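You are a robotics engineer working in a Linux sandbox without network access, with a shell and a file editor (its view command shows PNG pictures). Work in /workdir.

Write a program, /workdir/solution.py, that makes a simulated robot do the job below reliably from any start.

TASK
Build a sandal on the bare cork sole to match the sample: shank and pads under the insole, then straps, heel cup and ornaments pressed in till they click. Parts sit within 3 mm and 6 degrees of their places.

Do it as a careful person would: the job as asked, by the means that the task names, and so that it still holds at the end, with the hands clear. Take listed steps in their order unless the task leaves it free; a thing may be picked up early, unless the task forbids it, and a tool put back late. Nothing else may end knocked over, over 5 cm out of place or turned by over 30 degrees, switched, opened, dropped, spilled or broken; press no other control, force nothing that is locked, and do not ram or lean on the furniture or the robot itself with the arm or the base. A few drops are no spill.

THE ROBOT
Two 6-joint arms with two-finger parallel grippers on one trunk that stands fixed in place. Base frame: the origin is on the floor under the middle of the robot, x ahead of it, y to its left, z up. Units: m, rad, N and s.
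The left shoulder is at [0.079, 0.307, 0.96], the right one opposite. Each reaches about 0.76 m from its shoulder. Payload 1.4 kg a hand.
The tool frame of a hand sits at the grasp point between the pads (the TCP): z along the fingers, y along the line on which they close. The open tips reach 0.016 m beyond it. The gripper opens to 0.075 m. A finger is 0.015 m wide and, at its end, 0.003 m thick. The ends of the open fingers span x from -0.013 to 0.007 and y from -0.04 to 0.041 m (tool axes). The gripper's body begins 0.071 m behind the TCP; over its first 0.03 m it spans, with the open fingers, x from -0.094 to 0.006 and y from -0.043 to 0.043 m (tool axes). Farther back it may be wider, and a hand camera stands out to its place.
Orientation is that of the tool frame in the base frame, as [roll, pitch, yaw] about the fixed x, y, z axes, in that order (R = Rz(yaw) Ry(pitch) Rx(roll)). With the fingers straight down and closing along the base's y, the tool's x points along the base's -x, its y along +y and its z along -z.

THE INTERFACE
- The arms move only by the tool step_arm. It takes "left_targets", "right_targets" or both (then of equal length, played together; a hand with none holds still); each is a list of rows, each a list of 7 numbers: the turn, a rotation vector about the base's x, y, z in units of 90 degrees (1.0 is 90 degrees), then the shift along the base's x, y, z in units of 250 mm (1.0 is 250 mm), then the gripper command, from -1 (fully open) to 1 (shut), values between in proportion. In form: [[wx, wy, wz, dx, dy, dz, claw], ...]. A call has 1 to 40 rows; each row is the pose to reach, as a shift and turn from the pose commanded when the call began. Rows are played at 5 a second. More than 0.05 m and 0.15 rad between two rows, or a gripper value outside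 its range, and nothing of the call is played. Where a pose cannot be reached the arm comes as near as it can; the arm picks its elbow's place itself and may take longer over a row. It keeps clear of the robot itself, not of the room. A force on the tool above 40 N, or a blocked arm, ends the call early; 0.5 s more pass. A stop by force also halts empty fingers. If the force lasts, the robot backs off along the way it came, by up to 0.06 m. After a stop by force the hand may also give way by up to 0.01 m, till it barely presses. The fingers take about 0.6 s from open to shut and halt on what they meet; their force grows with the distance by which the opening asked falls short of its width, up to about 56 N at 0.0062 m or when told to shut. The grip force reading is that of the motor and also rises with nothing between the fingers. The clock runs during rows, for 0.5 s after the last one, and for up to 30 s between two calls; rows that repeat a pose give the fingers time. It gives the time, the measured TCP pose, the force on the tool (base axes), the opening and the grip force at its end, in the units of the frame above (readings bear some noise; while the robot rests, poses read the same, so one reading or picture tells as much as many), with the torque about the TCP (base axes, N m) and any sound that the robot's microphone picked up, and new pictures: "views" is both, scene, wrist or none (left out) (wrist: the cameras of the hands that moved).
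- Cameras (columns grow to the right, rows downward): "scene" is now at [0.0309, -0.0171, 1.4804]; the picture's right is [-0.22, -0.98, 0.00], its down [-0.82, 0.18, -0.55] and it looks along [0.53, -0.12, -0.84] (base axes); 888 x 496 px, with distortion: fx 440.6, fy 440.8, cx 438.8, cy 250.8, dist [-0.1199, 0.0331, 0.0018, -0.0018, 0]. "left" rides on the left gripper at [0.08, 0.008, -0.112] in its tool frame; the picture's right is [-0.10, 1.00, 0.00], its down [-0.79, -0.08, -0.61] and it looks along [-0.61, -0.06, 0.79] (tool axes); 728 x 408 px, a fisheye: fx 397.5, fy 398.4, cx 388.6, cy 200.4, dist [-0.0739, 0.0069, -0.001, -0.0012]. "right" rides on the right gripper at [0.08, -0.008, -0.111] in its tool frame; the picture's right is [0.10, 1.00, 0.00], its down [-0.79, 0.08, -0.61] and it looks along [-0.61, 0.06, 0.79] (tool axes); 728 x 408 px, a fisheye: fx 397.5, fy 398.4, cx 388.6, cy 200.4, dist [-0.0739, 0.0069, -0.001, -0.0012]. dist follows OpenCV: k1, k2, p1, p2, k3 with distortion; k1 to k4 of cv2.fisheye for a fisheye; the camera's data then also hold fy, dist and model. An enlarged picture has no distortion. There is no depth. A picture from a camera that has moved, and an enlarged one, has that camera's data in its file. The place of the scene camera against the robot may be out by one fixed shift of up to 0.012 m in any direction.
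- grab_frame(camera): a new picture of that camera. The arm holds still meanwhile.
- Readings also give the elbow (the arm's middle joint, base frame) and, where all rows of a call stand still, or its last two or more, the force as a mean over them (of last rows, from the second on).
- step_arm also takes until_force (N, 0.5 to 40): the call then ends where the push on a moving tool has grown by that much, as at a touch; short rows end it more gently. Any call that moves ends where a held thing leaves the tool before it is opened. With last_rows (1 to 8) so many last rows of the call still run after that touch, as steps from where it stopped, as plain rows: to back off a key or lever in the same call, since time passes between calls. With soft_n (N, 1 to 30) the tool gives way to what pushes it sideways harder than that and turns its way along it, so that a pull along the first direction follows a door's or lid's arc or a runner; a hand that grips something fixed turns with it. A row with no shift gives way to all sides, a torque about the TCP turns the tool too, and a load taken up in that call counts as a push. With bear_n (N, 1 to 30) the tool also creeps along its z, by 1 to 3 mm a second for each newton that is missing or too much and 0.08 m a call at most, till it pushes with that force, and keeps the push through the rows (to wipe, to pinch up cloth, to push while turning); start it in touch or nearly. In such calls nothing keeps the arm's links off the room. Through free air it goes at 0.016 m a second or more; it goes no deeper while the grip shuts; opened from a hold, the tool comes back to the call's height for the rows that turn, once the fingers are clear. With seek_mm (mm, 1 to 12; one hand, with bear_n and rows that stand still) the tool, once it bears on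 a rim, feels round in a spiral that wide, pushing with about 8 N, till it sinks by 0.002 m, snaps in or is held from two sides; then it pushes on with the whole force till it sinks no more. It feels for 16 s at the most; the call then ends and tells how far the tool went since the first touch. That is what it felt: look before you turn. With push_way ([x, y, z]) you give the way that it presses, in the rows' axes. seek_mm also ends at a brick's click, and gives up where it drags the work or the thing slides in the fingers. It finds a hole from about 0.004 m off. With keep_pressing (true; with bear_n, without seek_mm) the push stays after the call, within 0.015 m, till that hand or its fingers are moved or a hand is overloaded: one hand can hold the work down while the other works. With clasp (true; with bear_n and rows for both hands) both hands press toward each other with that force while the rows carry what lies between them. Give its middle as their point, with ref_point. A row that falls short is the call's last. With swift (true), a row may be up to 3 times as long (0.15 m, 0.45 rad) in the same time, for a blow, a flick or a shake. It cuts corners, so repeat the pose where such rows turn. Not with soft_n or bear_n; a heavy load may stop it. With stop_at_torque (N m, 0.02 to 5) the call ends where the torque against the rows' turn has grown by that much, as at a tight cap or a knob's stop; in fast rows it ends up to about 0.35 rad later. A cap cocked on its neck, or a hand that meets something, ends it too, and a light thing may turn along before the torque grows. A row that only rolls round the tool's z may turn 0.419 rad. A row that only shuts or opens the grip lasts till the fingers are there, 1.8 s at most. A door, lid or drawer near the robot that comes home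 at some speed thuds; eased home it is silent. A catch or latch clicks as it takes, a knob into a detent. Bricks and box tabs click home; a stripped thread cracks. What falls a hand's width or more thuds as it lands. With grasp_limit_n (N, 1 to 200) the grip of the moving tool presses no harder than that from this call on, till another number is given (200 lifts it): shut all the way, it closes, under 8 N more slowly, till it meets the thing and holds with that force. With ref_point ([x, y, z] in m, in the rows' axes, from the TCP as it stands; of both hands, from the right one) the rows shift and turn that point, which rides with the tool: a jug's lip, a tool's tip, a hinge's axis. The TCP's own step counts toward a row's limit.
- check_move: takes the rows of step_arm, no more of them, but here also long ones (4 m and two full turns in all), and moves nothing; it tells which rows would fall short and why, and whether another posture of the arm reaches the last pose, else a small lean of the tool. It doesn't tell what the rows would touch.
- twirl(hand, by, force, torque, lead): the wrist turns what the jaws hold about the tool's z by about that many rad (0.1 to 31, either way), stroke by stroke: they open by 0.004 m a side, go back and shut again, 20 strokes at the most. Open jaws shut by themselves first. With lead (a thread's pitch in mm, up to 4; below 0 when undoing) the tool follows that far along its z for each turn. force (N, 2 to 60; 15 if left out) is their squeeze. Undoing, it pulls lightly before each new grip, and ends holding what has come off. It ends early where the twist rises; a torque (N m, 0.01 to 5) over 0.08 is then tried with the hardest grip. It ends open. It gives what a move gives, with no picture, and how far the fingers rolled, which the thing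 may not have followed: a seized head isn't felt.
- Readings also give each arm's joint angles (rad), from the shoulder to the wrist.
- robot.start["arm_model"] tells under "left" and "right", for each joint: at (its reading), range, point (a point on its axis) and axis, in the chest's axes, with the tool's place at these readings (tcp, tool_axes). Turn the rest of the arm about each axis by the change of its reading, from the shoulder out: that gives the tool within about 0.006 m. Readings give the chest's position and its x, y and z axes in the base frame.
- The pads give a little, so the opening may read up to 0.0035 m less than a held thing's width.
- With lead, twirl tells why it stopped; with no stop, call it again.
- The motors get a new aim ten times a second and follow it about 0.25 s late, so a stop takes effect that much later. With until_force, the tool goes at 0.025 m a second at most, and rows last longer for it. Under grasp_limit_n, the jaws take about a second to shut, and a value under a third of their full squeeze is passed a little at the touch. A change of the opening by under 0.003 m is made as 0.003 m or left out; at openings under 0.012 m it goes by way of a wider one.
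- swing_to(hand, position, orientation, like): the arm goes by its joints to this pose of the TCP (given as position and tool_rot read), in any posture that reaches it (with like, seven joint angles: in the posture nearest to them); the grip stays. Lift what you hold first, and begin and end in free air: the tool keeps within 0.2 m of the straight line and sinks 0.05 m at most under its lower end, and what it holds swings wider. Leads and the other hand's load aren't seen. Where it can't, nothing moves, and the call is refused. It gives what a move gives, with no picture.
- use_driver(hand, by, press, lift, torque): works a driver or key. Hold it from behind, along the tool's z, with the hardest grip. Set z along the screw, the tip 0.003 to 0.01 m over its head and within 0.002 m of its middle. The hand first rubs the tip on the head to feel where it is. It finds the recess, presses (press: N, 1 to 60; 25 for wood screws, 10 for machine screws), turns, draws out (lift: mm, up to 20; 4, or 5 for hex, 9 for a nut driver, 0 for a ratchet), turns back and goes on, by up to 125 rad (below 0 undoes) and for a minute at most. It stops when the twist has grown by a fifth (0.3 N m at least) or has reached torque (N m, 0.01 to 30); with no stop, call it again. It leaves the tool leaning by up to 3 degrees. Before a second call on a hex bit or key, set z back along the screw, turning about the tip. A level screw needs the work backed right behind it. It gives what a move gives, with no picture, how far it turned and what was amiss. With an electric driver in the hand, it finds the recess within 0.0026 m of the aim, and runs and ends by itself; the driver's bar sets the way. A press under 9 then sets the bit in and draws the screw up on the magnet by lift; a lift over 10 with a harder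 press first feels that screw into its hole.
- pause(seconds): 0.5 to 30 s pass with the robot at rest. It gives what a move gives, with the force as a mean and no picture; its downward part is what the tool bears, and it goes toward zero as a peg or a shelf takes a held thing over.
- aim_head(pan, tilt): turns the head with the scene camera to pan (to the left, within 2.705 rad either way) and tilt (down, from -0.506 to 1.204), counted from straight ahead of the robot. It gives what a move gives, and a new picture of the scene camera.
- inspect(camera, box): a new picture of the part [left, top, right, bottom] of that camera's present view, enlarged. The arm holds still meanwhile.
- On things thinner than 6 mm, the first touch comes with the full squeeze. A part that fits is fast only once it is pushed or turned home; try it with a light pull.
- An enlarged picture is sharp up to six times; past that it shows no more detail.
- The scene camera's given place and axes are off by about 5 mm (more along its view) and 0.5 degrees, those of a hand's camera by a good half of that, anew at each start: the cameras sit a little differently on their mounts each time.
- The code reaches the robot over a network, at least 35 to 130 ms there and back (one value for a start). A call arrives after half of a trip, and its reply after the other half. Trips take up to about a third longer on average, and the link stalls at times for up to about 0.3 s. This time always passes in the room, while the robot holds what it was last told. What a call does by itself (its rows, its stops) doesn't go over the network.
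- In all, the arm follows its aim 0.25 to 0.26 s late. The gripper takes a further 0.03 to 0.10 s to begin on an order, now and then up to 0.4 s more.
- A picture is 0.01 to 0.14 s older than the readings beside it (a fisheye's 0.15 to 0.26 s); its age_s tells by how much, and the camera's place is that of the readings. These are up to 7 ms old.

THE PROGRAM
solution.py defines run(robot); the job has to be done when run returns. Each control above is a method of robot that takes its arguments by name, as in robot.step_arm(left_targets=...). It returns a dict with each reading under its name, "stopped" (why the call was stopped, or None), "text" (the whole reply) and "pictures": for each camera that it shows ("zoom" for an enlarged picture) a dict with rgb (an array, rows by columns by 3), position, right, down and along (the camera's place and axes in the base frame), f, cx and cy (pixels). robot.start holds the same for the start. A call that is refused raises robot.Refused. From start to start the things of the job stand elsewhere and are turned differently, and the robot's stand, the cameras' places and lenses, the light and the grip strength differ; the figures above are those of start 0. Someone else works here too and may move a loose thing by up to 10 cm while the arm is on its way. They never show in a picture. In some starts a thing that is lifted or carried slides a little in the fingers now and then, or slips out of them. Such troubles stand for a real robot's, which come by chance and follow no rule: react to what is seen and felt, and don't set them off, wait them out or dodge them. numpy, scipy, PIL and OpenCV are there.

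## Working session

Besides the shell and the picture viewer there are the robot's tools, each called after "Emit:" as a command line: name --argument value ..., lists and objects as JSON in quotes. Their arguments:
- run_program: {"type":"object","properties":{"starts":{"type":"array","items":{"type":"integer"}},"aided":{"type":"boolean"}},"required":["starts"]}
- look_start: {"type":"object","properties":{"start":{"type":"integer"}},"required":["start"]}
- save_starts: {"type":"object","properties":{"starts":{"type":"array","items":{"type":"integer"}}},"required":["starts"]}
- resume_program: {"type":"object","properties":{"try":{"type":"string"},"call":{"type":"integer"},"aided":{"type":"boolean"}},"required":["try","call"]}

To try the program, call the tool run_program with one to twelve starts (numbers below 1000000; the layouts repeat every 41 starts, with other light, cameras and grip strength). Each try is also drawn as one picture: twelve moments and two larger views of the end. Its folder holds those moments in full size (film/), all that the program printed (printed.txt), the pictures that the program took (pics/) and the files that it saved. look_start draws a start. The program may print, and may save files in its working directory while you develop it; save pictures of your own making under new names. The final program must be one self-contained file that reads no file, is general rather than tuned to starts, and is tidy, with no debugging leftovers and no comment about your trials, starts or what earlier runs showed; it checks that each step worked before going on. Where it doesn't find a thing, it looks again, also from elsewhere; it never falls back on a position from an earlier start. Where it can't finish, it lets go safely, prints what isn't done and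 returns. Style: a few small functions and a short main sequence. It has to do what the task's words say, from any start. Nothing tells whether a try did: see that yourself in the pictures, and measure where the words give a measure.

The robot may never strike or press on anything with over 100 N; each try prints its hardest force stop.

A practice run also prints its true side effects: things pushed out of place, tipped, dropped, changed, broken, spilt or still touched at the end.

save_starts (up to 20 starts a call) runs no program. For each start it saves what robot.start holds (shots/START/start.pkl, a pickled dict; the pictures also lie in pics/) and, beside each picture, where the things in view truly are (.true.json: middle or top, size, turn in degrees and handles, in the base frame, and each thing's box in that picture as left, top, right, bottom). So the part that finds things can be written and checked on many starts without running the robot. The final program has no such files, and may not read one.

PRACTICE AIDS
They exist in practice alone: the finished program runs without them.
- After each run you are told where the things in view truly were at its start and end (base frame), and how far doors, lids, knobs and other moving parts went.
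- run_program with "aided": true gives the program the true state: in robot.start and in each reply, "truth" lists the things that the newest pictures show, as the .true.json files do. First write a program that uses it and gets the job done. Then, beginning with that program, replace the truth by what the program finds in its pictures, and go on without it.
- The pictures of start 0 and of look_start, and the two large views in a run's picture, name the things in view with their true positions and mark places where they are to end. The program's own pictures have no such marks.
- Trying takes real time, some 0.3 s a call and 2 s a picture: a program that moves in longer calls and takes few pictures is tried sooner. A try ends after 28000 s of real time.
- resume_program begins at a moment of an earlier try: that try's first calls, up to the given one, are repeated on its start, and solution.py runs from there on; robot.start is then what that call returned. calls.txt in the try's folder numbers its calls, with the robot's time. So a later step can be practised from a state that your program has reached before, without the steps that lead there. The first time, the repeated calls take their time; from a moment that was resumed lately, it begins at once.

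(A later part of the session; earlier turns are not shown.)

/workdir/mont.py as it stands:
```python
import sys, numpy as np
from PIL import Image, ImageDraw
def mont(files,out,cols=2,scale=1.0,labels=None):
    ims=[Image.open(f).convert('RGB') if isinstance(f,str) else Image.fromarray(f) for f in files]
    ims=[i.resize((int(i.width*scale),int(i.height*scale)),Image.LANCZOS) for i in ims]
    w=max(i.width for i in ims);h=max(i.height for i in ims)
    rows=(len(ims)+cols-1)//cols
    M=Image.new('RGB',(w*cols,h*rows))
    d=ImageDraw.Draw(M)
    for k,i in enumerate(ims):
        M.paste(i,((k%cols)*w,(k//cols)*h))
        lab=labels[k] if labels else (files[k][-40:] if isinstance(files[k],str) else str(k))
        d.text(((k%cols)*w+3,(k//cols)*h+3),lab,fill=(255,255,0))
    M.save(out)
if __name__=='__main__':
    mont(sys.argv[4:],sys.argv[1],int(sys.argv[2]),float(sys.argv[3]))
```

View /workdir/v/m1.png

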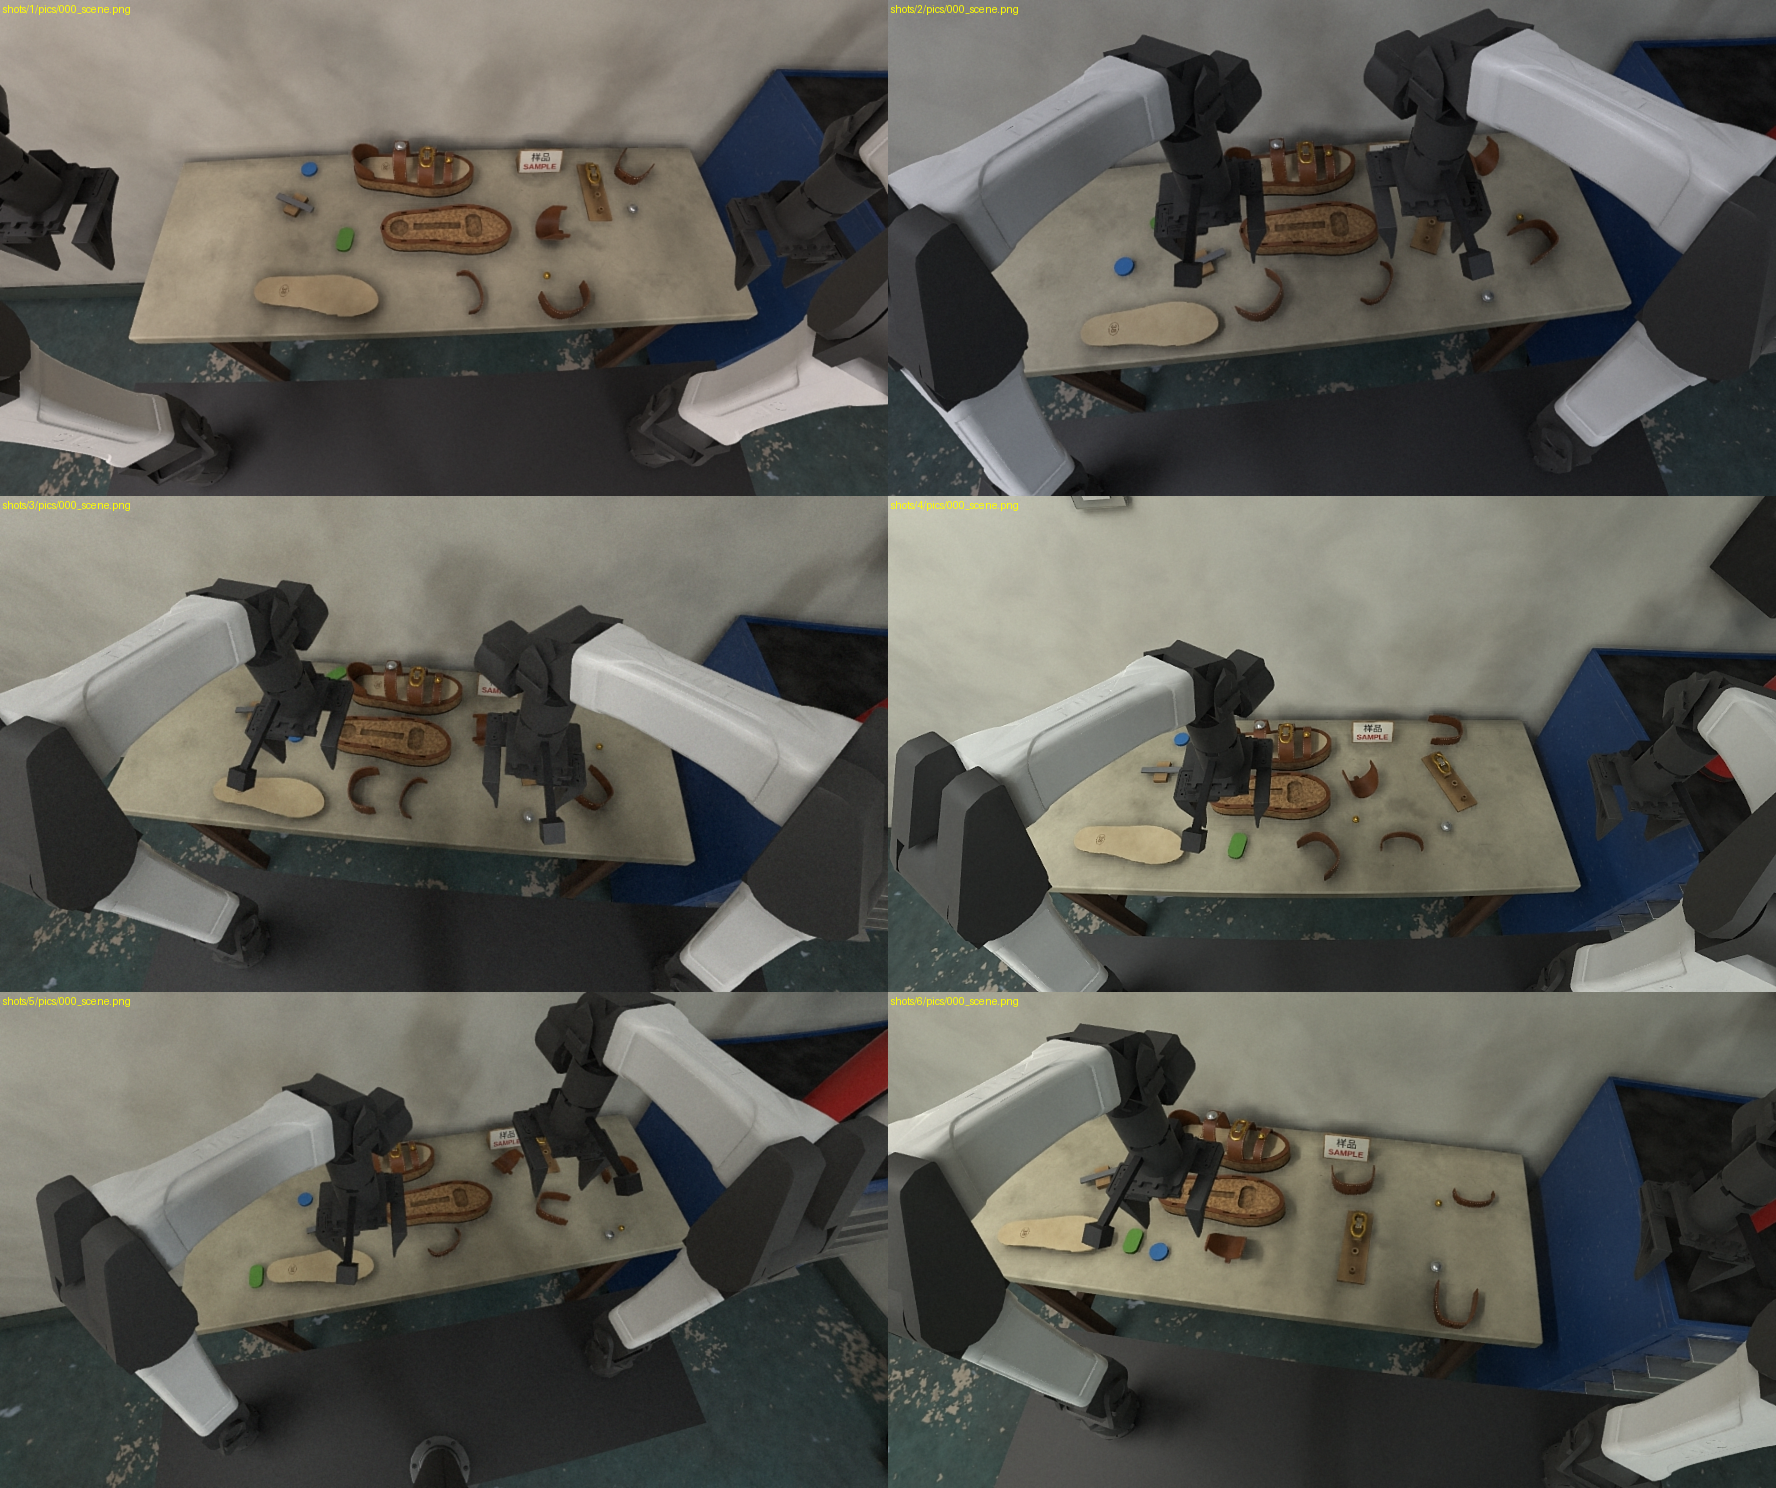

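```bash
cd /workdir; python3 - <<'E'
import json,glob,collections,numpy as np,pickle
A=collections.defaultdict(list)
for s in range(30):
    T={}
    for c in ['scene','left','right']:
        for t in json.load(open(f'shots/{s}/pics/000_{c}.true.json'))['things']: T[t['name']]=t
    for n,t in T.items():
        if 'size' not in t: print(s,t); continue
        A[n].append(t['centre']+[t['yaw'],t['tilt']]+t['size'])
    d=pickle.load(open(f'shots/{s}/start.pkl','rb'))
    g=lambda n: (T[n]['centre'][:2]+[T[n]['yaw']]) if n in T else None
    print(s,'sole',g('cork sole'),'sample',g('finished sandal'),'insole',g('leather insole'),d['left_position'],d['right_position'],d['head pan, tilt'],d['chest position'])
np.set_printoptions(precision=3,suppress=True,linewidth=200)
for n,a in A.items():
    a=np.array(a); print(n,len(a),a.min(0),a.max(0))
for n in ['shoe shank','sandal buckle','leather insole','ornament stand']:
    print(n,np.array(A[n])[:,3])
E
```

```text
0 sole [0.569, -0.141, -180.0] sample None insole [0.44, 0.148, 174.0] [0.2931, 0.4134, 0.9625] [0.321, -0.232, 1.0296] [-0.218, 0.991] [0.0, 0.0001, 0.9602]
1 sole [0.469, -0.041, -180.0] sample None insole [0.344, 0.203, 174.0] [0.2818, 0.4382, 1.0218] [0.2427, -0.4852, 0.9637] [-0.037, 1.066] [-0.0001, -0.0002, 0.9599]
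2 sole [0.478, -0.024, 179.0] sample [0.617, -0.002, 179.0] insole [0.325, 0.26, -180.0] [0.3208, 0.09, 0.9666] [0.2958, -0.1537, 0.9907] [-0.115, 1.061] [0.0, -0.0001, 0.96]
3 sole [0.476, 0.166, 178.0] sample [0.603, 0.153, 179.0] insole [0.33, 0.388, 178.0] [0.306, 0.2445, 0.9653] [0.2636, -0.0666, 0.9662] [0.089, 1.026] [-0.0001, -0.0001, 0.96]
4 sole [0.468, 0.121, -179.0] sample [0.59, 0.118, -179.0] insole [0.36, 0.393, 176.0] [0.3026, 0.1381, 0.9656] [0.2767, -0.4411, 0.9625] [0.002, 0.911] [0.0001, 0.0001, 0.96]
5 sole [0.469, -0.091, -180.0] sample [0.606, 0.017, -178.0] insole [0.36, 0.187, 175.0] [0.2703, 0.0449, 0.9661] [0.3008, -0.2539, 1.0225] [-0.19, 1.105] [0.0002, 0.0, 0.96]
6 {'name': 'top tool chest drawer', 'centre': [0.367, -0.75, 0.872], 'handles': [[0.204, -0.75, 0.912]], 'moves': 'slides', 'axis': [-1.0, 0.0, 0.0], 'now': 0.0, 'shut_open': [0.0, 0.375], 'box': [-13, -88, 348, 97]}
6 sole [0.48, 0.275, -178.0] sample None insole [0.364, 0.585, -173.0] [0.2994, 0.2593, 0.9648] [0.2942, -0.4131, 0.9828] [0.133, 1.07] [0.0, 0.0002, 0.9601]
7 sole [0.476, 0.107, -178.0] sample None insole [0.352, 0.347, -180.0] [0.3177, 0.2364, 0.9653] [0.3227, -0.0829, 0.9662] [0.129, 1.079] [0.0, 0.0001, 0.96]
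8 sole [0.364, -0.126, 178.0] sample None insole [0.246, 0.225, 173.0] [0.2717, 0.0361, 0.9888] [0.2932, -0.3081, 0.9643] [0.0, 1.148] [0.0, 0.0001, 0.9599]
9 sole [0.533, 0.033, -177.0] sample [0.662, 0.008, -176.0] insole [0.409, 0.303, 175.0] [0.3321, 0.2125, 0.966] [0.3199, -0.092, 0.9658] [0.141, 0.857] [-0.0001, 0.0001, 0.9601]
10 sole [0.362, -0.074, -179.0] sample [0.567, -0.071, -179.0] insole [0.304, 0.241, 171.0] [0.3117, 0.1184, 0.9911] [0.3001, -0.146, 0.9917] [-0.087, 0.99] [0.0001, -0.0001, 0.9602]
11 sole [0.469, -0.091, -180.0] sample [0.61, -0.104, -177.0] insole [0.343, 0.231, 177.0] [0.3181, 0.1016, 0.9685] [0.2364, -0.4909, 1.0135] [-0.218, 1.1] [-0.0, -0.0, 0.9599]
12 sole [0.417, -0.076, 50.0] sample [0.62, -0.047, -179.0] insole [0.34, 0.25, 179.0] [0.2712, 0.0225, 0.9672] [0.3338, -0.262, 0.9666] [-0.384, 1.182] [0.0001, 0.0001, 0.9598]
13 sole [0.45, 0.01, -180.0] sample [0.576, 0.125, -179.0] insole [0.292, 0.415, -177.0] [0.3161, 0.1074, 0.9671] [0.297, -0.1517, 0.9671] [0.272, 1.15] [0.0002, 0.0001, 0.9601]
14 sole [0.384, 0.025, 178.0] sample [0.548, 0.008, 180.0] insole [0.283, 0.297, -179.0] [0.28, 0.1839, 1.0197] [0.2594, -0.0872, 1.0083] [-0.183, 1.122] [0.0001, -0.0, 0.9601]
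15 sole [0.385, 0.047, 179.0] sample [0.521, 0.049, -176.0] insole [0.254, 0.401, -169.0] [0.267, 0.0613, 0.9658] [0.3499, -0.2452, 0.9653] [0.168, 1.152] [0.0, -0.0002, 0.9599]
16 sole [0.35, 0.057, 176.0] sample None insole [0.259, 0.328, -171.0] [0.3431, 0.2509, 0.9655] [0.295, -0.4118, 0.964] [-0.031, 1.161] [0.0001, -0.0001, 0.9599]
17 sole [0.381, 0.194, -176.0] sample [0.526, 0.093, 179.0] insole [0.263, 0.375, 177.0] [0.3089, 0.2382, 0.965] [0.2674, -0.0586, 0.9996] [0.26, 1.157] [0.0, -0.0, 0.9601]
18 sole [0.372, 0.012, 179.0] sample [0.508, 0.066, -175.0] insole [0.235, 0.177, 179.0] [0.2855, 0.1749, 1.0222] [0.3153, -0.1128, 0.9657] [-0.216, 1.148] [0.0, -0.0001, 0.96]
19 sole [0.398, 0.105, 0.0] sample [0.523, 0.194, -175.0] insole [0.312, 0.418, 176.0] [0.2967, 0.2619, 1.0238] [0.271, 0.0189, 0.9672] [0.199, 1.063] [0.0002, 0.0001, 0.9599]
20 sole [0.543, 0.009, 174.0] sample [0.675, 0.058, 179.0] insole [0.387, 0.324, -175.0] [0.3485, 0.1863, 0.9663] [0.2582, -0.0915, 1.0125] [-0.063, 1.045] [-0.0001, 0.0001, 0.9599]
21 sole [0.383, 0.057, 180.0] sample [0.509, 0.021, -178.0] insole [0.254, 0.245, -170.0] [0.3105, 0.1177, 0.9656] [0.3074, -0.1283, 0.9651] [-0.101, 1.124] [-0.0001, 0.0002, 0.9598]
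22 sole [0.476, -0.041, -179.0] sample None insole [0.365, 0.264, -175.0] [0.2701, 0.0475, 0.9662] [0.333, -0.21, 0.9653] [0.072, 1.044] [0.0001, -0.0001, 0.9599]
23 sole [0.419, -0.086, 180.0] sample None insole [0.302, 0.192, 175.0] [0.2632, 0.0672, 1.0168] [0.3382, -0.2622, 0.9658] [-0.103, 1.084] [-0.0001, -0.0002, 0.9601]
24 sole [0.467, -0.037, -179.0] sample None insole [0.352, 0.301, -172.0] [0.2628, 0.0717, 0.9938] [0.3321, -0.2122, 0.9957] [-0.188, 1.086] [-0.0001, -0.0001, 0.96]
25 sole [0.396, -0.022, 172.0] sample [0.561, 0.024, -172.0] insole [0.304, 0.281, 175.0] [0.2623, 0.0821, 1.0124] [0.235, -0.4881, 1.0227] [0.035, 1.161] [-0.0, -0.0, 0.9601]
26 sole [0.427, 0.106, -174.0] sample [0.569, 0.103, -178.0] insole [0.287, 0.398, 180.0] [0.3491, 0.2292, 0.9916] [0.2668, -0.0625, 0.9668] [0.04, 1.105] [-0.0, 0.0002, 0.96]
27 sole [0.515, 0.22, 93.0] sample None insole [0.463, 0.441, -176.0] [0.2212, 0.5086, 1.0114] [0.2952, -0.4115, 0.987] [0.04, 0.915] [-0.0002, -0.0001, 0.9601]
28 sole [0.425, 0.084, -180.0] sample [0.56, 0.097, 176.0] insole [0.294, 0.335, 176.0] [0.2615, 0.0845, 0.9903] [0.287, -0.1712, 0.9938] [0.145, 1.143] [0.0001, -0.0001, 0.96]
29 sole [0.51, 0.039, -169.0] sample None insole [0.407, 0.398, -171.0] [0.2596, 0.0811, 1.0135] [0.2896, -0.1663, 0.993] [0.185, 1.079] [-0.0002, -0.0001, 0.9598]
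cork sole 30 [   0.35    -0.141    0.757 -180.       0.       0.098    0.254    0.034] [  0.569   0.275   0.757 180.      0.      0.098   0.254   0.034]
shoe shank 30 [   0.328    0.149    0.755 -179.       0.       0.014    0.09     0.006] [  0.665   0.541   0.755 180.      0.      0.014   0.09    0.006]
heel pad 30 [   0.179   -0.044    0.744 -179.       0.       0.036    0.036    0.009] [  0.698   0.507   0.744 177.      0.      0.036   0.036   0.009]
forefoot pad 30 [   0.292    0.102    0.744 -175.       0.       0.052    0.03     0.009] [  0.651   0.458   0.744 178.      0.      0.052   0.03    0.009]
leather insole 30 [   0.235    0.148    0.756 -180.       0.       0.079    0.235    0.004] [  0.463   0.585   0.756 180.      0.      0.079   0.235   0.004]
heel cup 30 [   0.281   -0.473    0.763 -153.      90.       0.068    0.047    0.057] [  0.621   0.234   0.763 175.     90.      0.068   0.047   0.057]
toe strap 30 [   0.229   -0.46     0.749 -172.      90.       0.083    0.018    0.036] [  0.554   0.127   0.749 180.     90.      0.083   0.018   0.036]
wide strap 30 [   0.258   -0.574    0.757 -178.       0.       0.087    0.034    0.053] [  0.587   0.201   0.767 178.     90.      0.087   0.034   0.053]
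instep strap 30 [   0.195   -0.559    0.753 -157.      90.       0.073    0.026    0.076] [  0.647  -0.003   0.753 155.     90.      0.073   0.026   0.076]
small dome stud 29 [   0.232   -0.505    0.747 -173.       0.       0.014    0.014    0.014] [  0.581   0.043   0.747 177.      0.      0.014   0.014   0.014]
sandal buckle 29 [   0.386   -0.518    0.762 -178.       0.       0.056    0.029    0.009] [  0.73    0.003   0.762 180.      0.      0.056   0.029   0.009]
large dome stud 30 [   0.278   -0.479    0.747 -177.       0.       0.022    0.022    0.014] [  0.626   0.047   0.747 180.      0.      0.022   0.022   0.014]
shank block 25 [   0.328    0.149    0.746 -117.       0.       0.03     0.05     0.012] [  0.586   0.484   0.746 -56.      0.      0.03    0.05    0.012]
insole rest 26 [  0.236   0.178   0.747 -99.      0.      0.22    0.03    0.014] [  0.464   0.442   0.747 -80.      0.      0.22    0.03    0.014]
vacuum flask 7 [ 0.3   -0.87   1.086  0.     0.     0.076  0.076  0.253] [ 0.5   -0.52   1.086  0.     0.     0.076  0.076  0.253]
ornament stand 22 [   0.348   -0.438    0.749 -122.       0.       0.05     0.15     0.018] [  0.627   0.004   0.749 -61.      0.      0.05    0.15    0.018]
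finished sandal 19 [   0.508   -0.104    0.795 -179.       0.       0.098    0.254    0.109] [  0.675   0.194   0.795 180.      0.      0.098   0.254   0.109]
mug 2 [  0.36   -0.78    1.007 150.      0.      0.116   0.078   0.095] [  0.46   -0.68    1.007 150.      0.      0.116   0.078   0.095]
sample sign 13 [  0.54   -0.305   0.765 -90.      0.      0.096   0.04    0.05 ] [  0.69   -0.105   0.765 -90.      0.      0.096   0.04    0.05 ]
flask cup 1 [ 0.5   -0.62   1.192  0.     0.     0.074  0.072  0.066] [ 0.5   -0.62   1.192  0.     0.     0.074  0.072  0.066]
shoe shank [-157.  153. -159. -173. -179. -174. -153. -177. -146.  157. -156. -177.  155.  168.  160.  178. -163. -160. -163. -153. -155.  180.  179. -149. -173.  177. -178.  156. -163. -163.]
sandal buckle [ 172.  178.  153. -171. -157.  179.  178.  170. -151.  141.  148. -177.  176.  163.  176. -175.  180.  172.  169.  179.  180.  180.  175.  180. -178. -177.  174.  177.  169.]
leather insole [ 174.  174. -180.  178.  176.  175. -173. -180.  173.  175.  171.  177.  179. -177. -179. -169. -171.  177.  179.  176. -175. -170. -175.  175. -172.  175.  180. -176.  176. -171.]
ornament stand [ -92. -117.  -81.  -67.  -91.  -92. -100.  -61. -122.  -90.  -94.  -94.  -85. -101.  -91.  -90.  -90.  -95.  -90.  -87.  -93. -101.]
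```

Emit:
look_start --start 1

```text
time_s: 0.0
left_position: [0.2818, 0.4382, 1.0218]
left_tool_rot: [3.128, 0.002, -3.14]
left_ft_force: [-0.5, 0.8, 0.3]
left_moment: [-0.03, 0.0, -0.02]
left_width: 0.075
left_finger_force: 0.0
left_joint angles: [-0.473, 0.108, 0.0, 1.545, 1.48, 1.583, -0.471]
left_elbow: [0.1029, 0.3221, 1.2219]
right_position: [0.2427, -0.4852, 0.9637]
right_tool_rot: [-3.13, -0.004, 3.14]
right_ft_force: [-0.2, 0.5, -0.6]
right_moment: [-0.02, -0.05, 0.02]
right_width: 0.075
right_finger_force: 0.1
right_joint angles: [-0.679, 0.075, 0.0, 1.815, 1.248, 1.583, -0.677]
right_elbow: [0.0909, -0.3249, 1.2231]
chest position: [-0.0001, -0.0002, 0.9599]
chest axes: [[1.0, 0.0, 0.0], [0.0, 1.0, 0.0], [0.0, 0.0, 1.0]]
head pan, tilt: [-0.037, 1.066]
pictures: runs/003_start1/pics/000_scene.png, runs/003_start1/pics/000_right.png, runs/003_start1/pics/000_left.png
```

View /workdir/runs/003_start1/pics/000_scene.png

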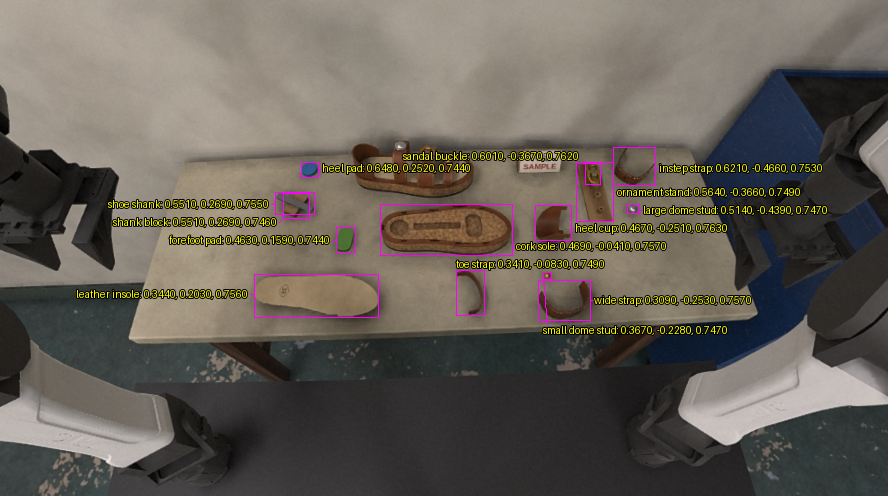

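```bash
cd /workdir; python3 mont.py v/m2.png 2 1 shots/{12,19,27,29,25,20}/pics/000_scene.png;python3 mont.py v/m3.png 2 1 shots/{8,10,14,16,18,26}/pics/000_scene.png; python3 - <<'E'
import json
for s in range(30):
    T={}
    for c in ['scene','left','right']:
        for t in json.load(open(f'shots/{s}/pics/000_{c}.true.json'))['things']: T[t['name']]=t
    for n,t in T.items():
        if 'strap' in n and t['tilt']!=90: print(s,t)
E
```

```text
8 {'name': 'wide strap', 'centre': [0.258, -0.308, 0.767], 'size': [0.087, 0.034, 0.053], 'yaw': -161.0, 'tilt': 0, 'foot_top_z': [0.74, 0.794], 'box': [369, -64, 432, 42]}
25 {'name': 'wide strap', 'centre': [0.365, -0.315, 0.767], 'size': [0.087, 0.034, 0.053], 'yaw': 178.0, 'tilt': 0, 'foot_top_z': [0.74, 0.794], 'box': [505, 100, 546, 180]}
```

View /workdir/v/m2.png

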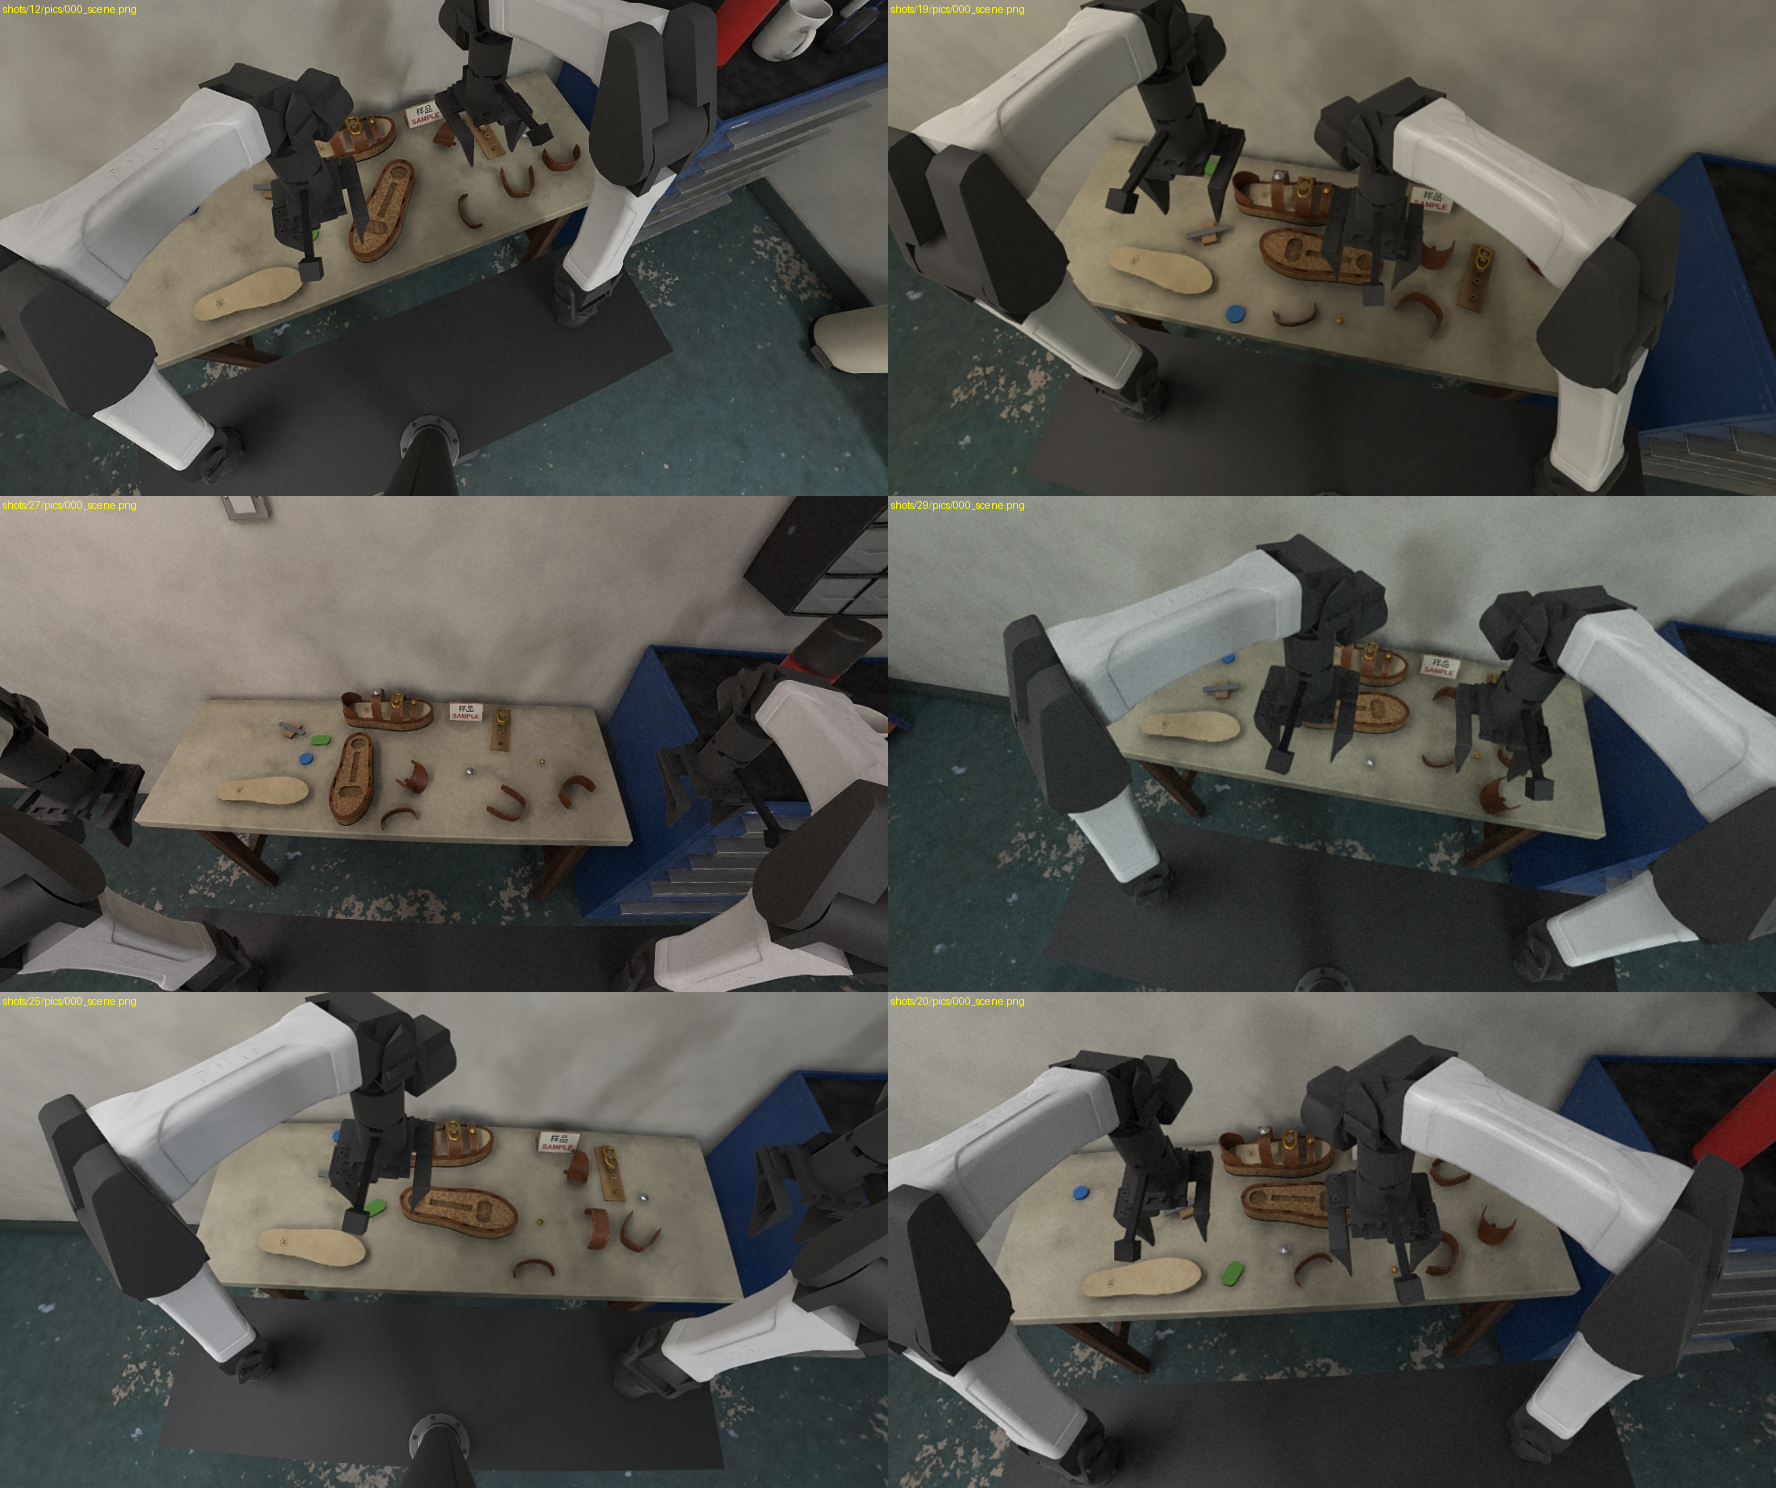

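View /workdir/v/m3.png

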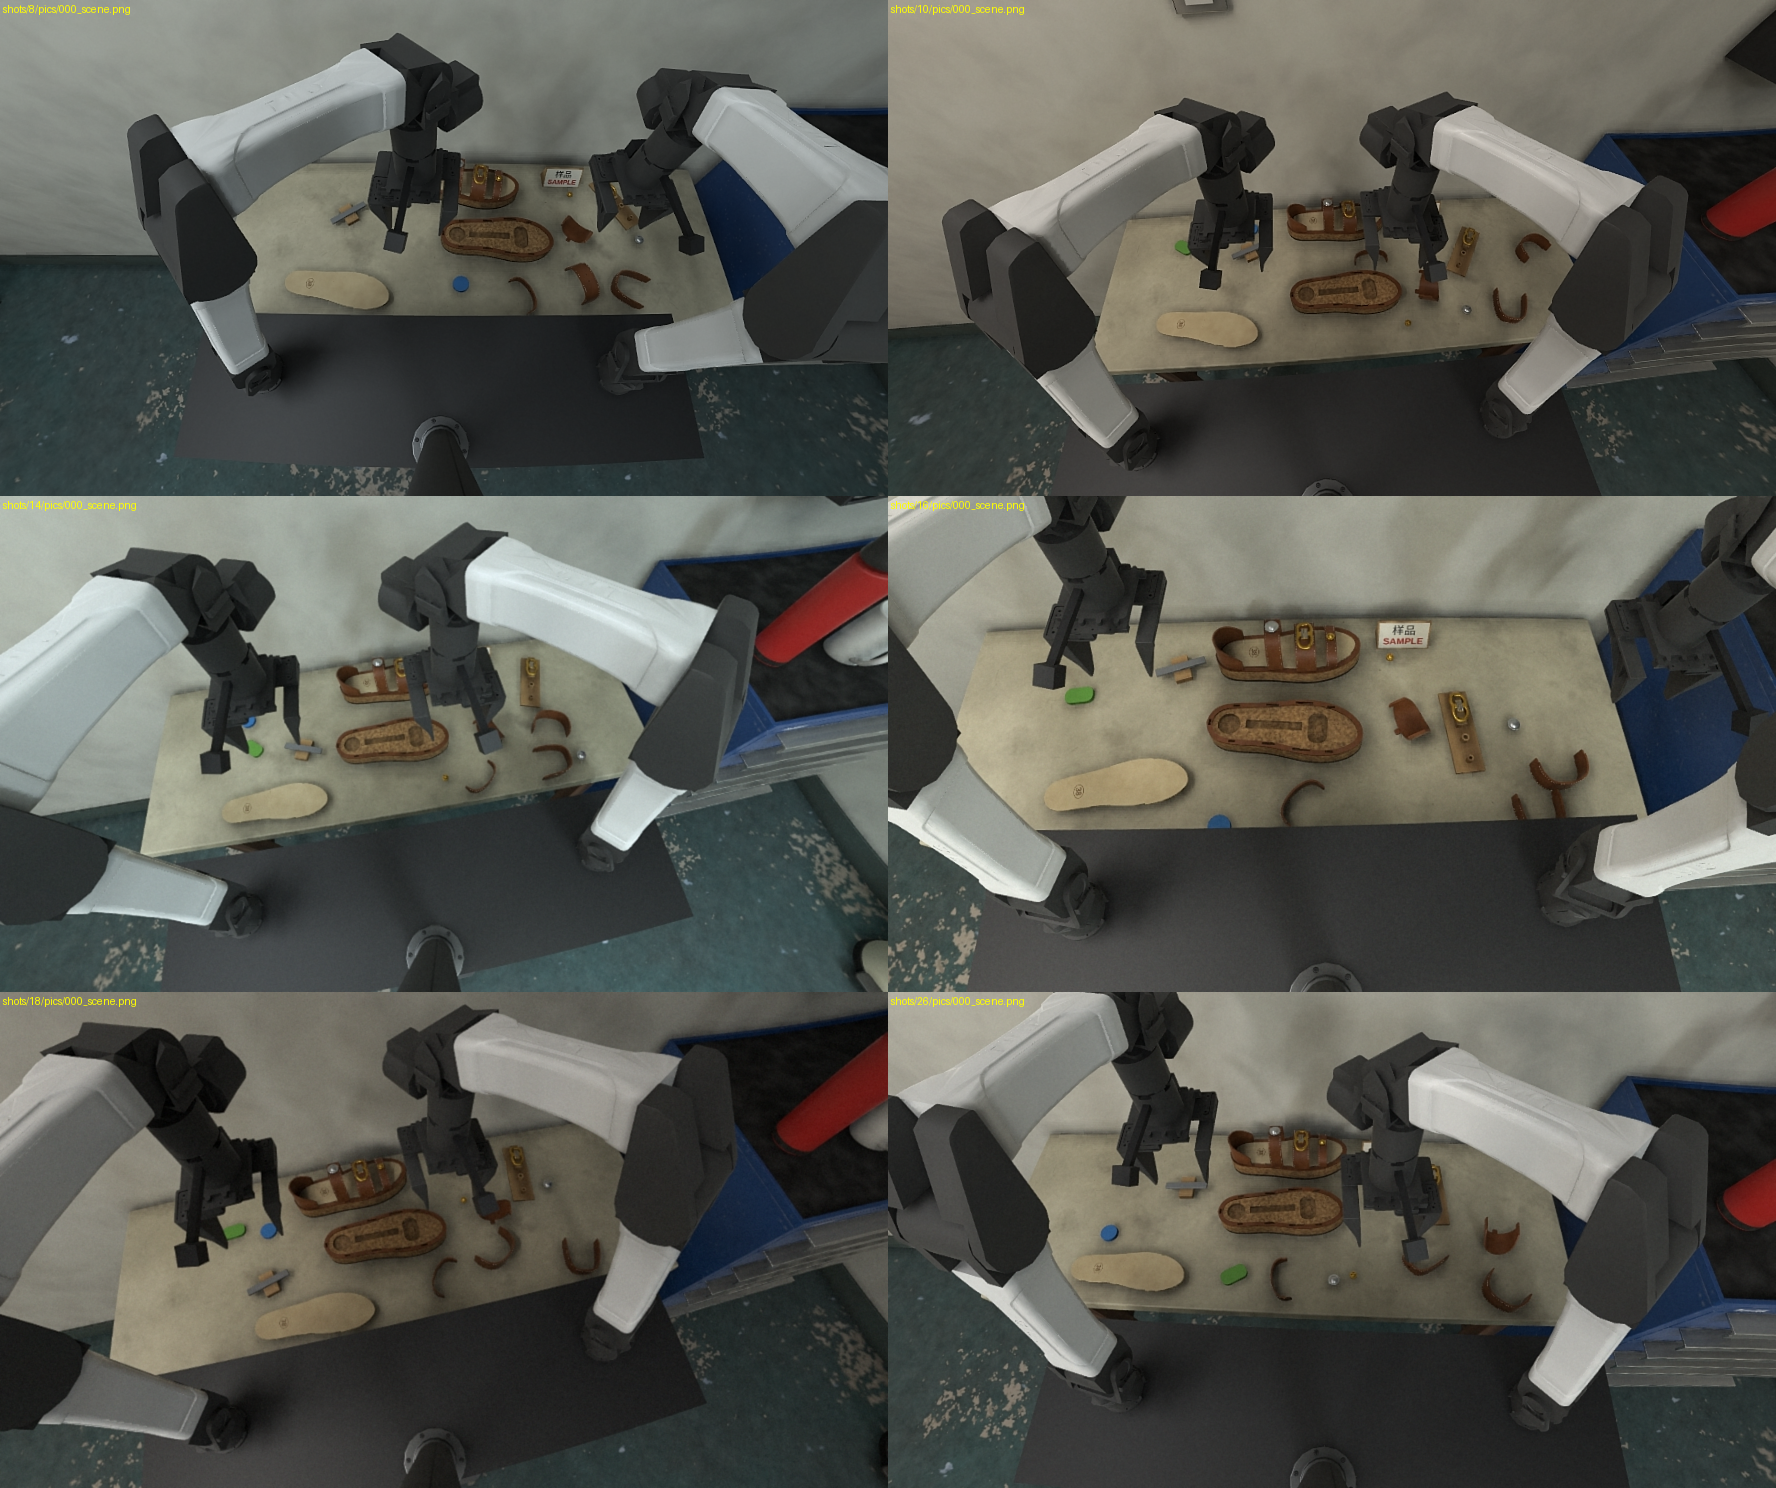

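```bash
cd /workdir; cat > solution.py <<'E'
import numpy as np, pickle, os, sys, time
from scipy.spatial.transform import Rotation as Rot
def run(robot):
    print(os.getcwd(), os.listdir('.'), os.path.exists('/workdir/mont.py'), __file__ if '__file__' in globals() else None, os.cpu_count())
    print([a for a in dir(robot) if not a.startswith('_')])
    st=robot.start
    T={t['name']:t for t in st['truth']} if isinstance(st['truth'],list) else st['truth']
    print(T.keys())
    out=[]
    for n,t in T.items():
        if 'box' not in t: continue
        print(n,t)
    boxes={'sole':[375,195,520,265],'sample':[345,130,490,205],'stand':[540,140,688,223],'st2':[450,255,598,338],'cup':[500,185,648,268],'shank':[260,160,408,260],'insole':[245,260,393,343]}
    for n,b in boxes.items():
        t0=time.time()
        r=robot.inspect(camera='scene',box=b)
        p=r['pictures']['zoom']
        print(n,time.time()-t0,r.keys(),{k:(v if k!='rgb' else v.shape) for k,v in p.items()},r['text'])
E
```

```text
(no output)
```

Emit:
run_program --starts '[1]' --aided true

```text
start 1: the program ran to its end; ended at 1 s after 7 calls; force stops 0; side effects: none; picture: runs/004_start1/film.png
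truly, at the start (base frame, m): cork sole middle [0.469, -0.041, 0.757], turned -180.0 degrees; shoe shank middle [0.551, 0.269, 0.755], turned 153.0 degrees; heel pad middle [0.648, 0.252, 0.744], turned 70.0 degrees; forefoot pad middle [0.463, 0.159, 0.744], turned -9.0 degrees; leather insole middle [0.344, 0.203, 0.756], turned 174.0 degrees; heel cup middle [0.467, -0.251, 0.763], turned 175.0 degrees; toe strap middle [0.341, -0.083, 0.749], turned 13.0 degrees; wide strap middle [0.309, -0.253, 0.757], turned -78.0 degrees; instep strap middle [0.621, -0.466, 0.753], turned -133.0 degrees; small dome stud middle [0.367, -0.228, 0.747], turned -10.0 degrees; sandal buckle middle [0.601, -0.367, 0.762], turned 178.0 degrees; large dome stud middle [0.514, -0.439, 0.747], turned -109.0 degrees; insole rest middle [0.344, 0.204, 0.747], turned -96.0 degrees; vacuum flask middle [0.4, -0.82, 1.086], turned 0.0 degrees; ornament stand middle [0.564, -0.366, 0.749], turned -92.0 degrees; shank block middle [0.551, 0.269, 0.746], turned -117.0 degrees
truly, at the end (base frame, m): cork sole middle [0.469, -0.041, 0.757], turned -180.0 degrees; shoe shank middle [0.551, 0.269, 0.755], turned 153.0 degrees; heel pad middle [0.648, 0.252, 0.744], turned 70.0 degrees; forefoot pad middle [0.463, 0.159, 0.744], turned -9.0 degrees; leather insole middle [0.344, 0.203, 0.756], turned 174.0 degrees; heel cup middle [0.467, -0.251, 0.763], turned 175.0 degrees; toe strap middle [0.341, -0.083, 0.749], turned 13.0 degrees; wide strap middle [0.309, -0.253, 0.757], turned -78.0 degrees; instep strap middle [0.621, -0.466, 0.753], turned -133.0 degrees; small dome stud middle [0.367, -0.228, 0.747], turned -10.0 degrees; sandal buckle middle [0.601, -0.367, 0.762], turned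 178.0 degrees; large dome stud middle [0.514, -0.439, 0.747], turned -109.0 degrees; insole rest middle [0.344, 0.204, 0.747], turned -96.0 degrees; vacuum flask middle [0.4, -0.82, 1.086], turned 0.0 degrees; ornament stand middle [0.564, -0.366, 0.749], turned -92.0 degrees; shank block middle [0.551, 0.269, 0.746], turned -117.0 degrees
of its own', 'truth', 'pictures']) {'position': array([ 0.0268, -0.0027,  1.4747]), 'right': array([-0.0372, -0.9993,  0.    ]), 'down': array([-0.8747,  0.0325, -0.4835]), 'along': array([ 0.4832, -0.018 , -0.8753]), 'f': 2572.5, 'cx': 574.3, 'cy': 758.3, 'age_s': 0.033, 'rgb': (498, 888, 3)} 6.04 times; it has an f, cx and cy of its own
stand 0.5831503868103027 dict_keys(['stopped', 'text', '5.52 times; it has an f, cx and cy of its own', 'truth', 'pictures']) {'position': array([ 0.0268, -0.0027,  1.4747]), 'right': array([-0.0372, -0.9993,  0.    ]), 'down': array([-0.8747,  0.0325, -0.4835]), 'along': array([ 0.4832, -0.018 , -0.8753]), 'f': 2352.0, 'cx': -563.9, 'cy': 649.7, 'age_s': 0.02, 'rgb': (498, 888, 3)} 5.52 times; it has an f, cx and cy of its own
st2 0.6081857681274414 dict_keys(['stopped', 'text', '5.85 times; it has an f, cx and cy of its own', 'truth', 'pictures']) {'position': array([ 0.0268, -0.0027,  1.4747]), 'right': array([-0.0372, -0.9993,  0.    ]), 'down': array([-0.8747,  0.0325, -0.4835]), 'along': array([ 0.4832, -0.018 , -0.8753]), 'f': 2493.0, 'cx': -65.7, 'cy': -23.3, 'age_s': 0.044, 'rgb': (498, 888, 3)} 5.85 times; it has an f, cx and cy of its own
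cup 0.5552184581756592 dict_keys(['stopped', 'text', '5.72 times; it has an f, cx and cy of its own', 'truth', 'pictures']) {'position': array([ 0.0268, -0.0027,  1.4747]), 'right': array([-0.0372, -0.9993,  0.    ]), 'down': array([-0.8747,  0.0325, -0.4835]), 'along': array([ 0.4832, -0.018 , -0.8753]), 'f': 2435.5, 'cx': -351.1, 'cy': 394.1, 'age_s': 0.034, 'rgb': (498, 888, 3)} 5.72 times; it has an f, cx and cy of its own
shank 0.5932285785675049 dict_keys(['stopped', 'text', '4.86 times; it has an f, cx and cy of its own', 'truth', 'pictures']) {'position': array([ 0.0268, -0.0027,  1.4747]), 'right': array([-0.0372, -0.9993,  0.    ]), 'down': array([-0.8747,  0.0325, -0.4835]), 'along': array([ 0.4832, -0.018 , -0.8753]), 'f': 2071.5, 'cx': 964.3, 'cy': 453.5, 'age_s': 0.035, 'rgb': (498, 888, 3)} 4.86 times; it has an f, cx and cy of its own
insole 0.5518875122070312 dict_keys(['stopped', 'text', '5.80 times; it has an f, cx and cy of its own', 'truth', 'pictures']) {'position': array([ 0.0268, -0.0027,  1.4747]), 'right': array([-0.0372, -0.9993,  0.    ]), 'down': array([-0.8747,  0.0325, -0.4835]), 'along': array([ 0.4832, -0.018 , -0.8753]), 'f': 2470.6, 'cx': 1153.9, 'cy': -51.6, 'age_s': 0.035, 'rgb': (498, 888, 3)} 5.80 times; it has an f, cx and cy of its own
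```

```bash
cd /workdir; ls -R runs/004_start1 | head -60; head -c 1500 runs/004_start1/printed.txt; cat runs/004_start1/calls.txt; python3 mont.py v/m.png 2 1 runs/004_start1/pics/*zoom*.png
```

```text
runs/004_start1:
calls.txt
film
film.png
pics
printed.txt
solution.py

runs/004_start1/film:
00_0s.png
01_0s.png
02_0s.png
03_0s.png
04_0s.png
05_0s.png
06_1s.png
07_1s.png
08_1s.png
09_1s.png
10_1s.png
11_1s.png

runs/004_start1/pics:
000_left.json
000_left.png
000_right.json
000_right.png
000_scene.json
000_scene.png
001_zoom.json
001_zoom.png
002_zoom.json
002_zoom.png
003_zoom.json
003_zoom.png
004_zoom.json
004_zoom.png
005_zoom.json
005_zoom.png
006_zoom.json
006_zoom.png
007_zoom.json
007_zoom.png
/workdir/runs/004_start1 ['.link', 'solution.py', 'printed.txt', 'pics'] True solution.py 2
['Refused', 'start']
dict_keys(['cork sole', 'shoe shank', 'heel pad', 'forefoot pad', 'leather insole', 'heel cup', 'toe strap', 'wide strap', 'instep strap', 'small dome stud', 'sandal buckle', 'large dome stud', 'insole rest', 'vacuum flask', 'ornament stand', 'shank block'])
sole 0.7696077823638916 dict_keys(['stopped', 'text', '6.09 times; it has an f, cx and cy of its own', 'truth', 'pictures']) {'position': array([ 0.0268, -0.0027,  1.4747]), 'right': array([-0.0372, -0.9993,  0.    ]), 'down': array([-0.8747,  0.0325, -0.4835]), 'along': array([ 0.4832, -0.018 , -0.8753]), 'f': 2593.6, 'cx': 389.9, 'cy': 376.9, 'age_s': 0.02, 'rgb': (498, 888, 3)} 6.09 times; it has an f, cx and cy of its own
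sample 0.6206474304199219 dict_keys(['stopped', 'text', '6.04 times; it has an f, cx and cy of its own', 'truth', 'pictures']) {'position': array([ 0.0268, -0.0027,  1.4747]), 'right': array([-0.0372, -0.9993,  0.    ]), 'down': array([-0.8747,  0.0325, -0.4835]), 'along': array([ 0.4832, -0.018 , -0.8753]), 'f': 2572.5, 'cx': 574.3, 'cy': 758.3, 'age_s': 0.033, 'rgb': (498, 888, 3)} 6.04 times; it has an f, cx and cy of its own
stand 0.5831503868103027 dict_keys(['stopped', 'text', '5.52 times; it has an f, cx and cy of its own', 'truth', 'pictures']) {'position': array([ 0.0268, -0.0027,  1.4747]), 'right': array([-0.0372, -0.9993,  0.    ]), 'down': array([-0.8747,  0.0325, -0.4835]), '1 0.1 s inspect
2 0.2 s inspect
3 0.3 s inspect
4 0.4 s inspect
5 0.5 s inspect
6 0.7 s inspect
7 0.8 s inspect
```

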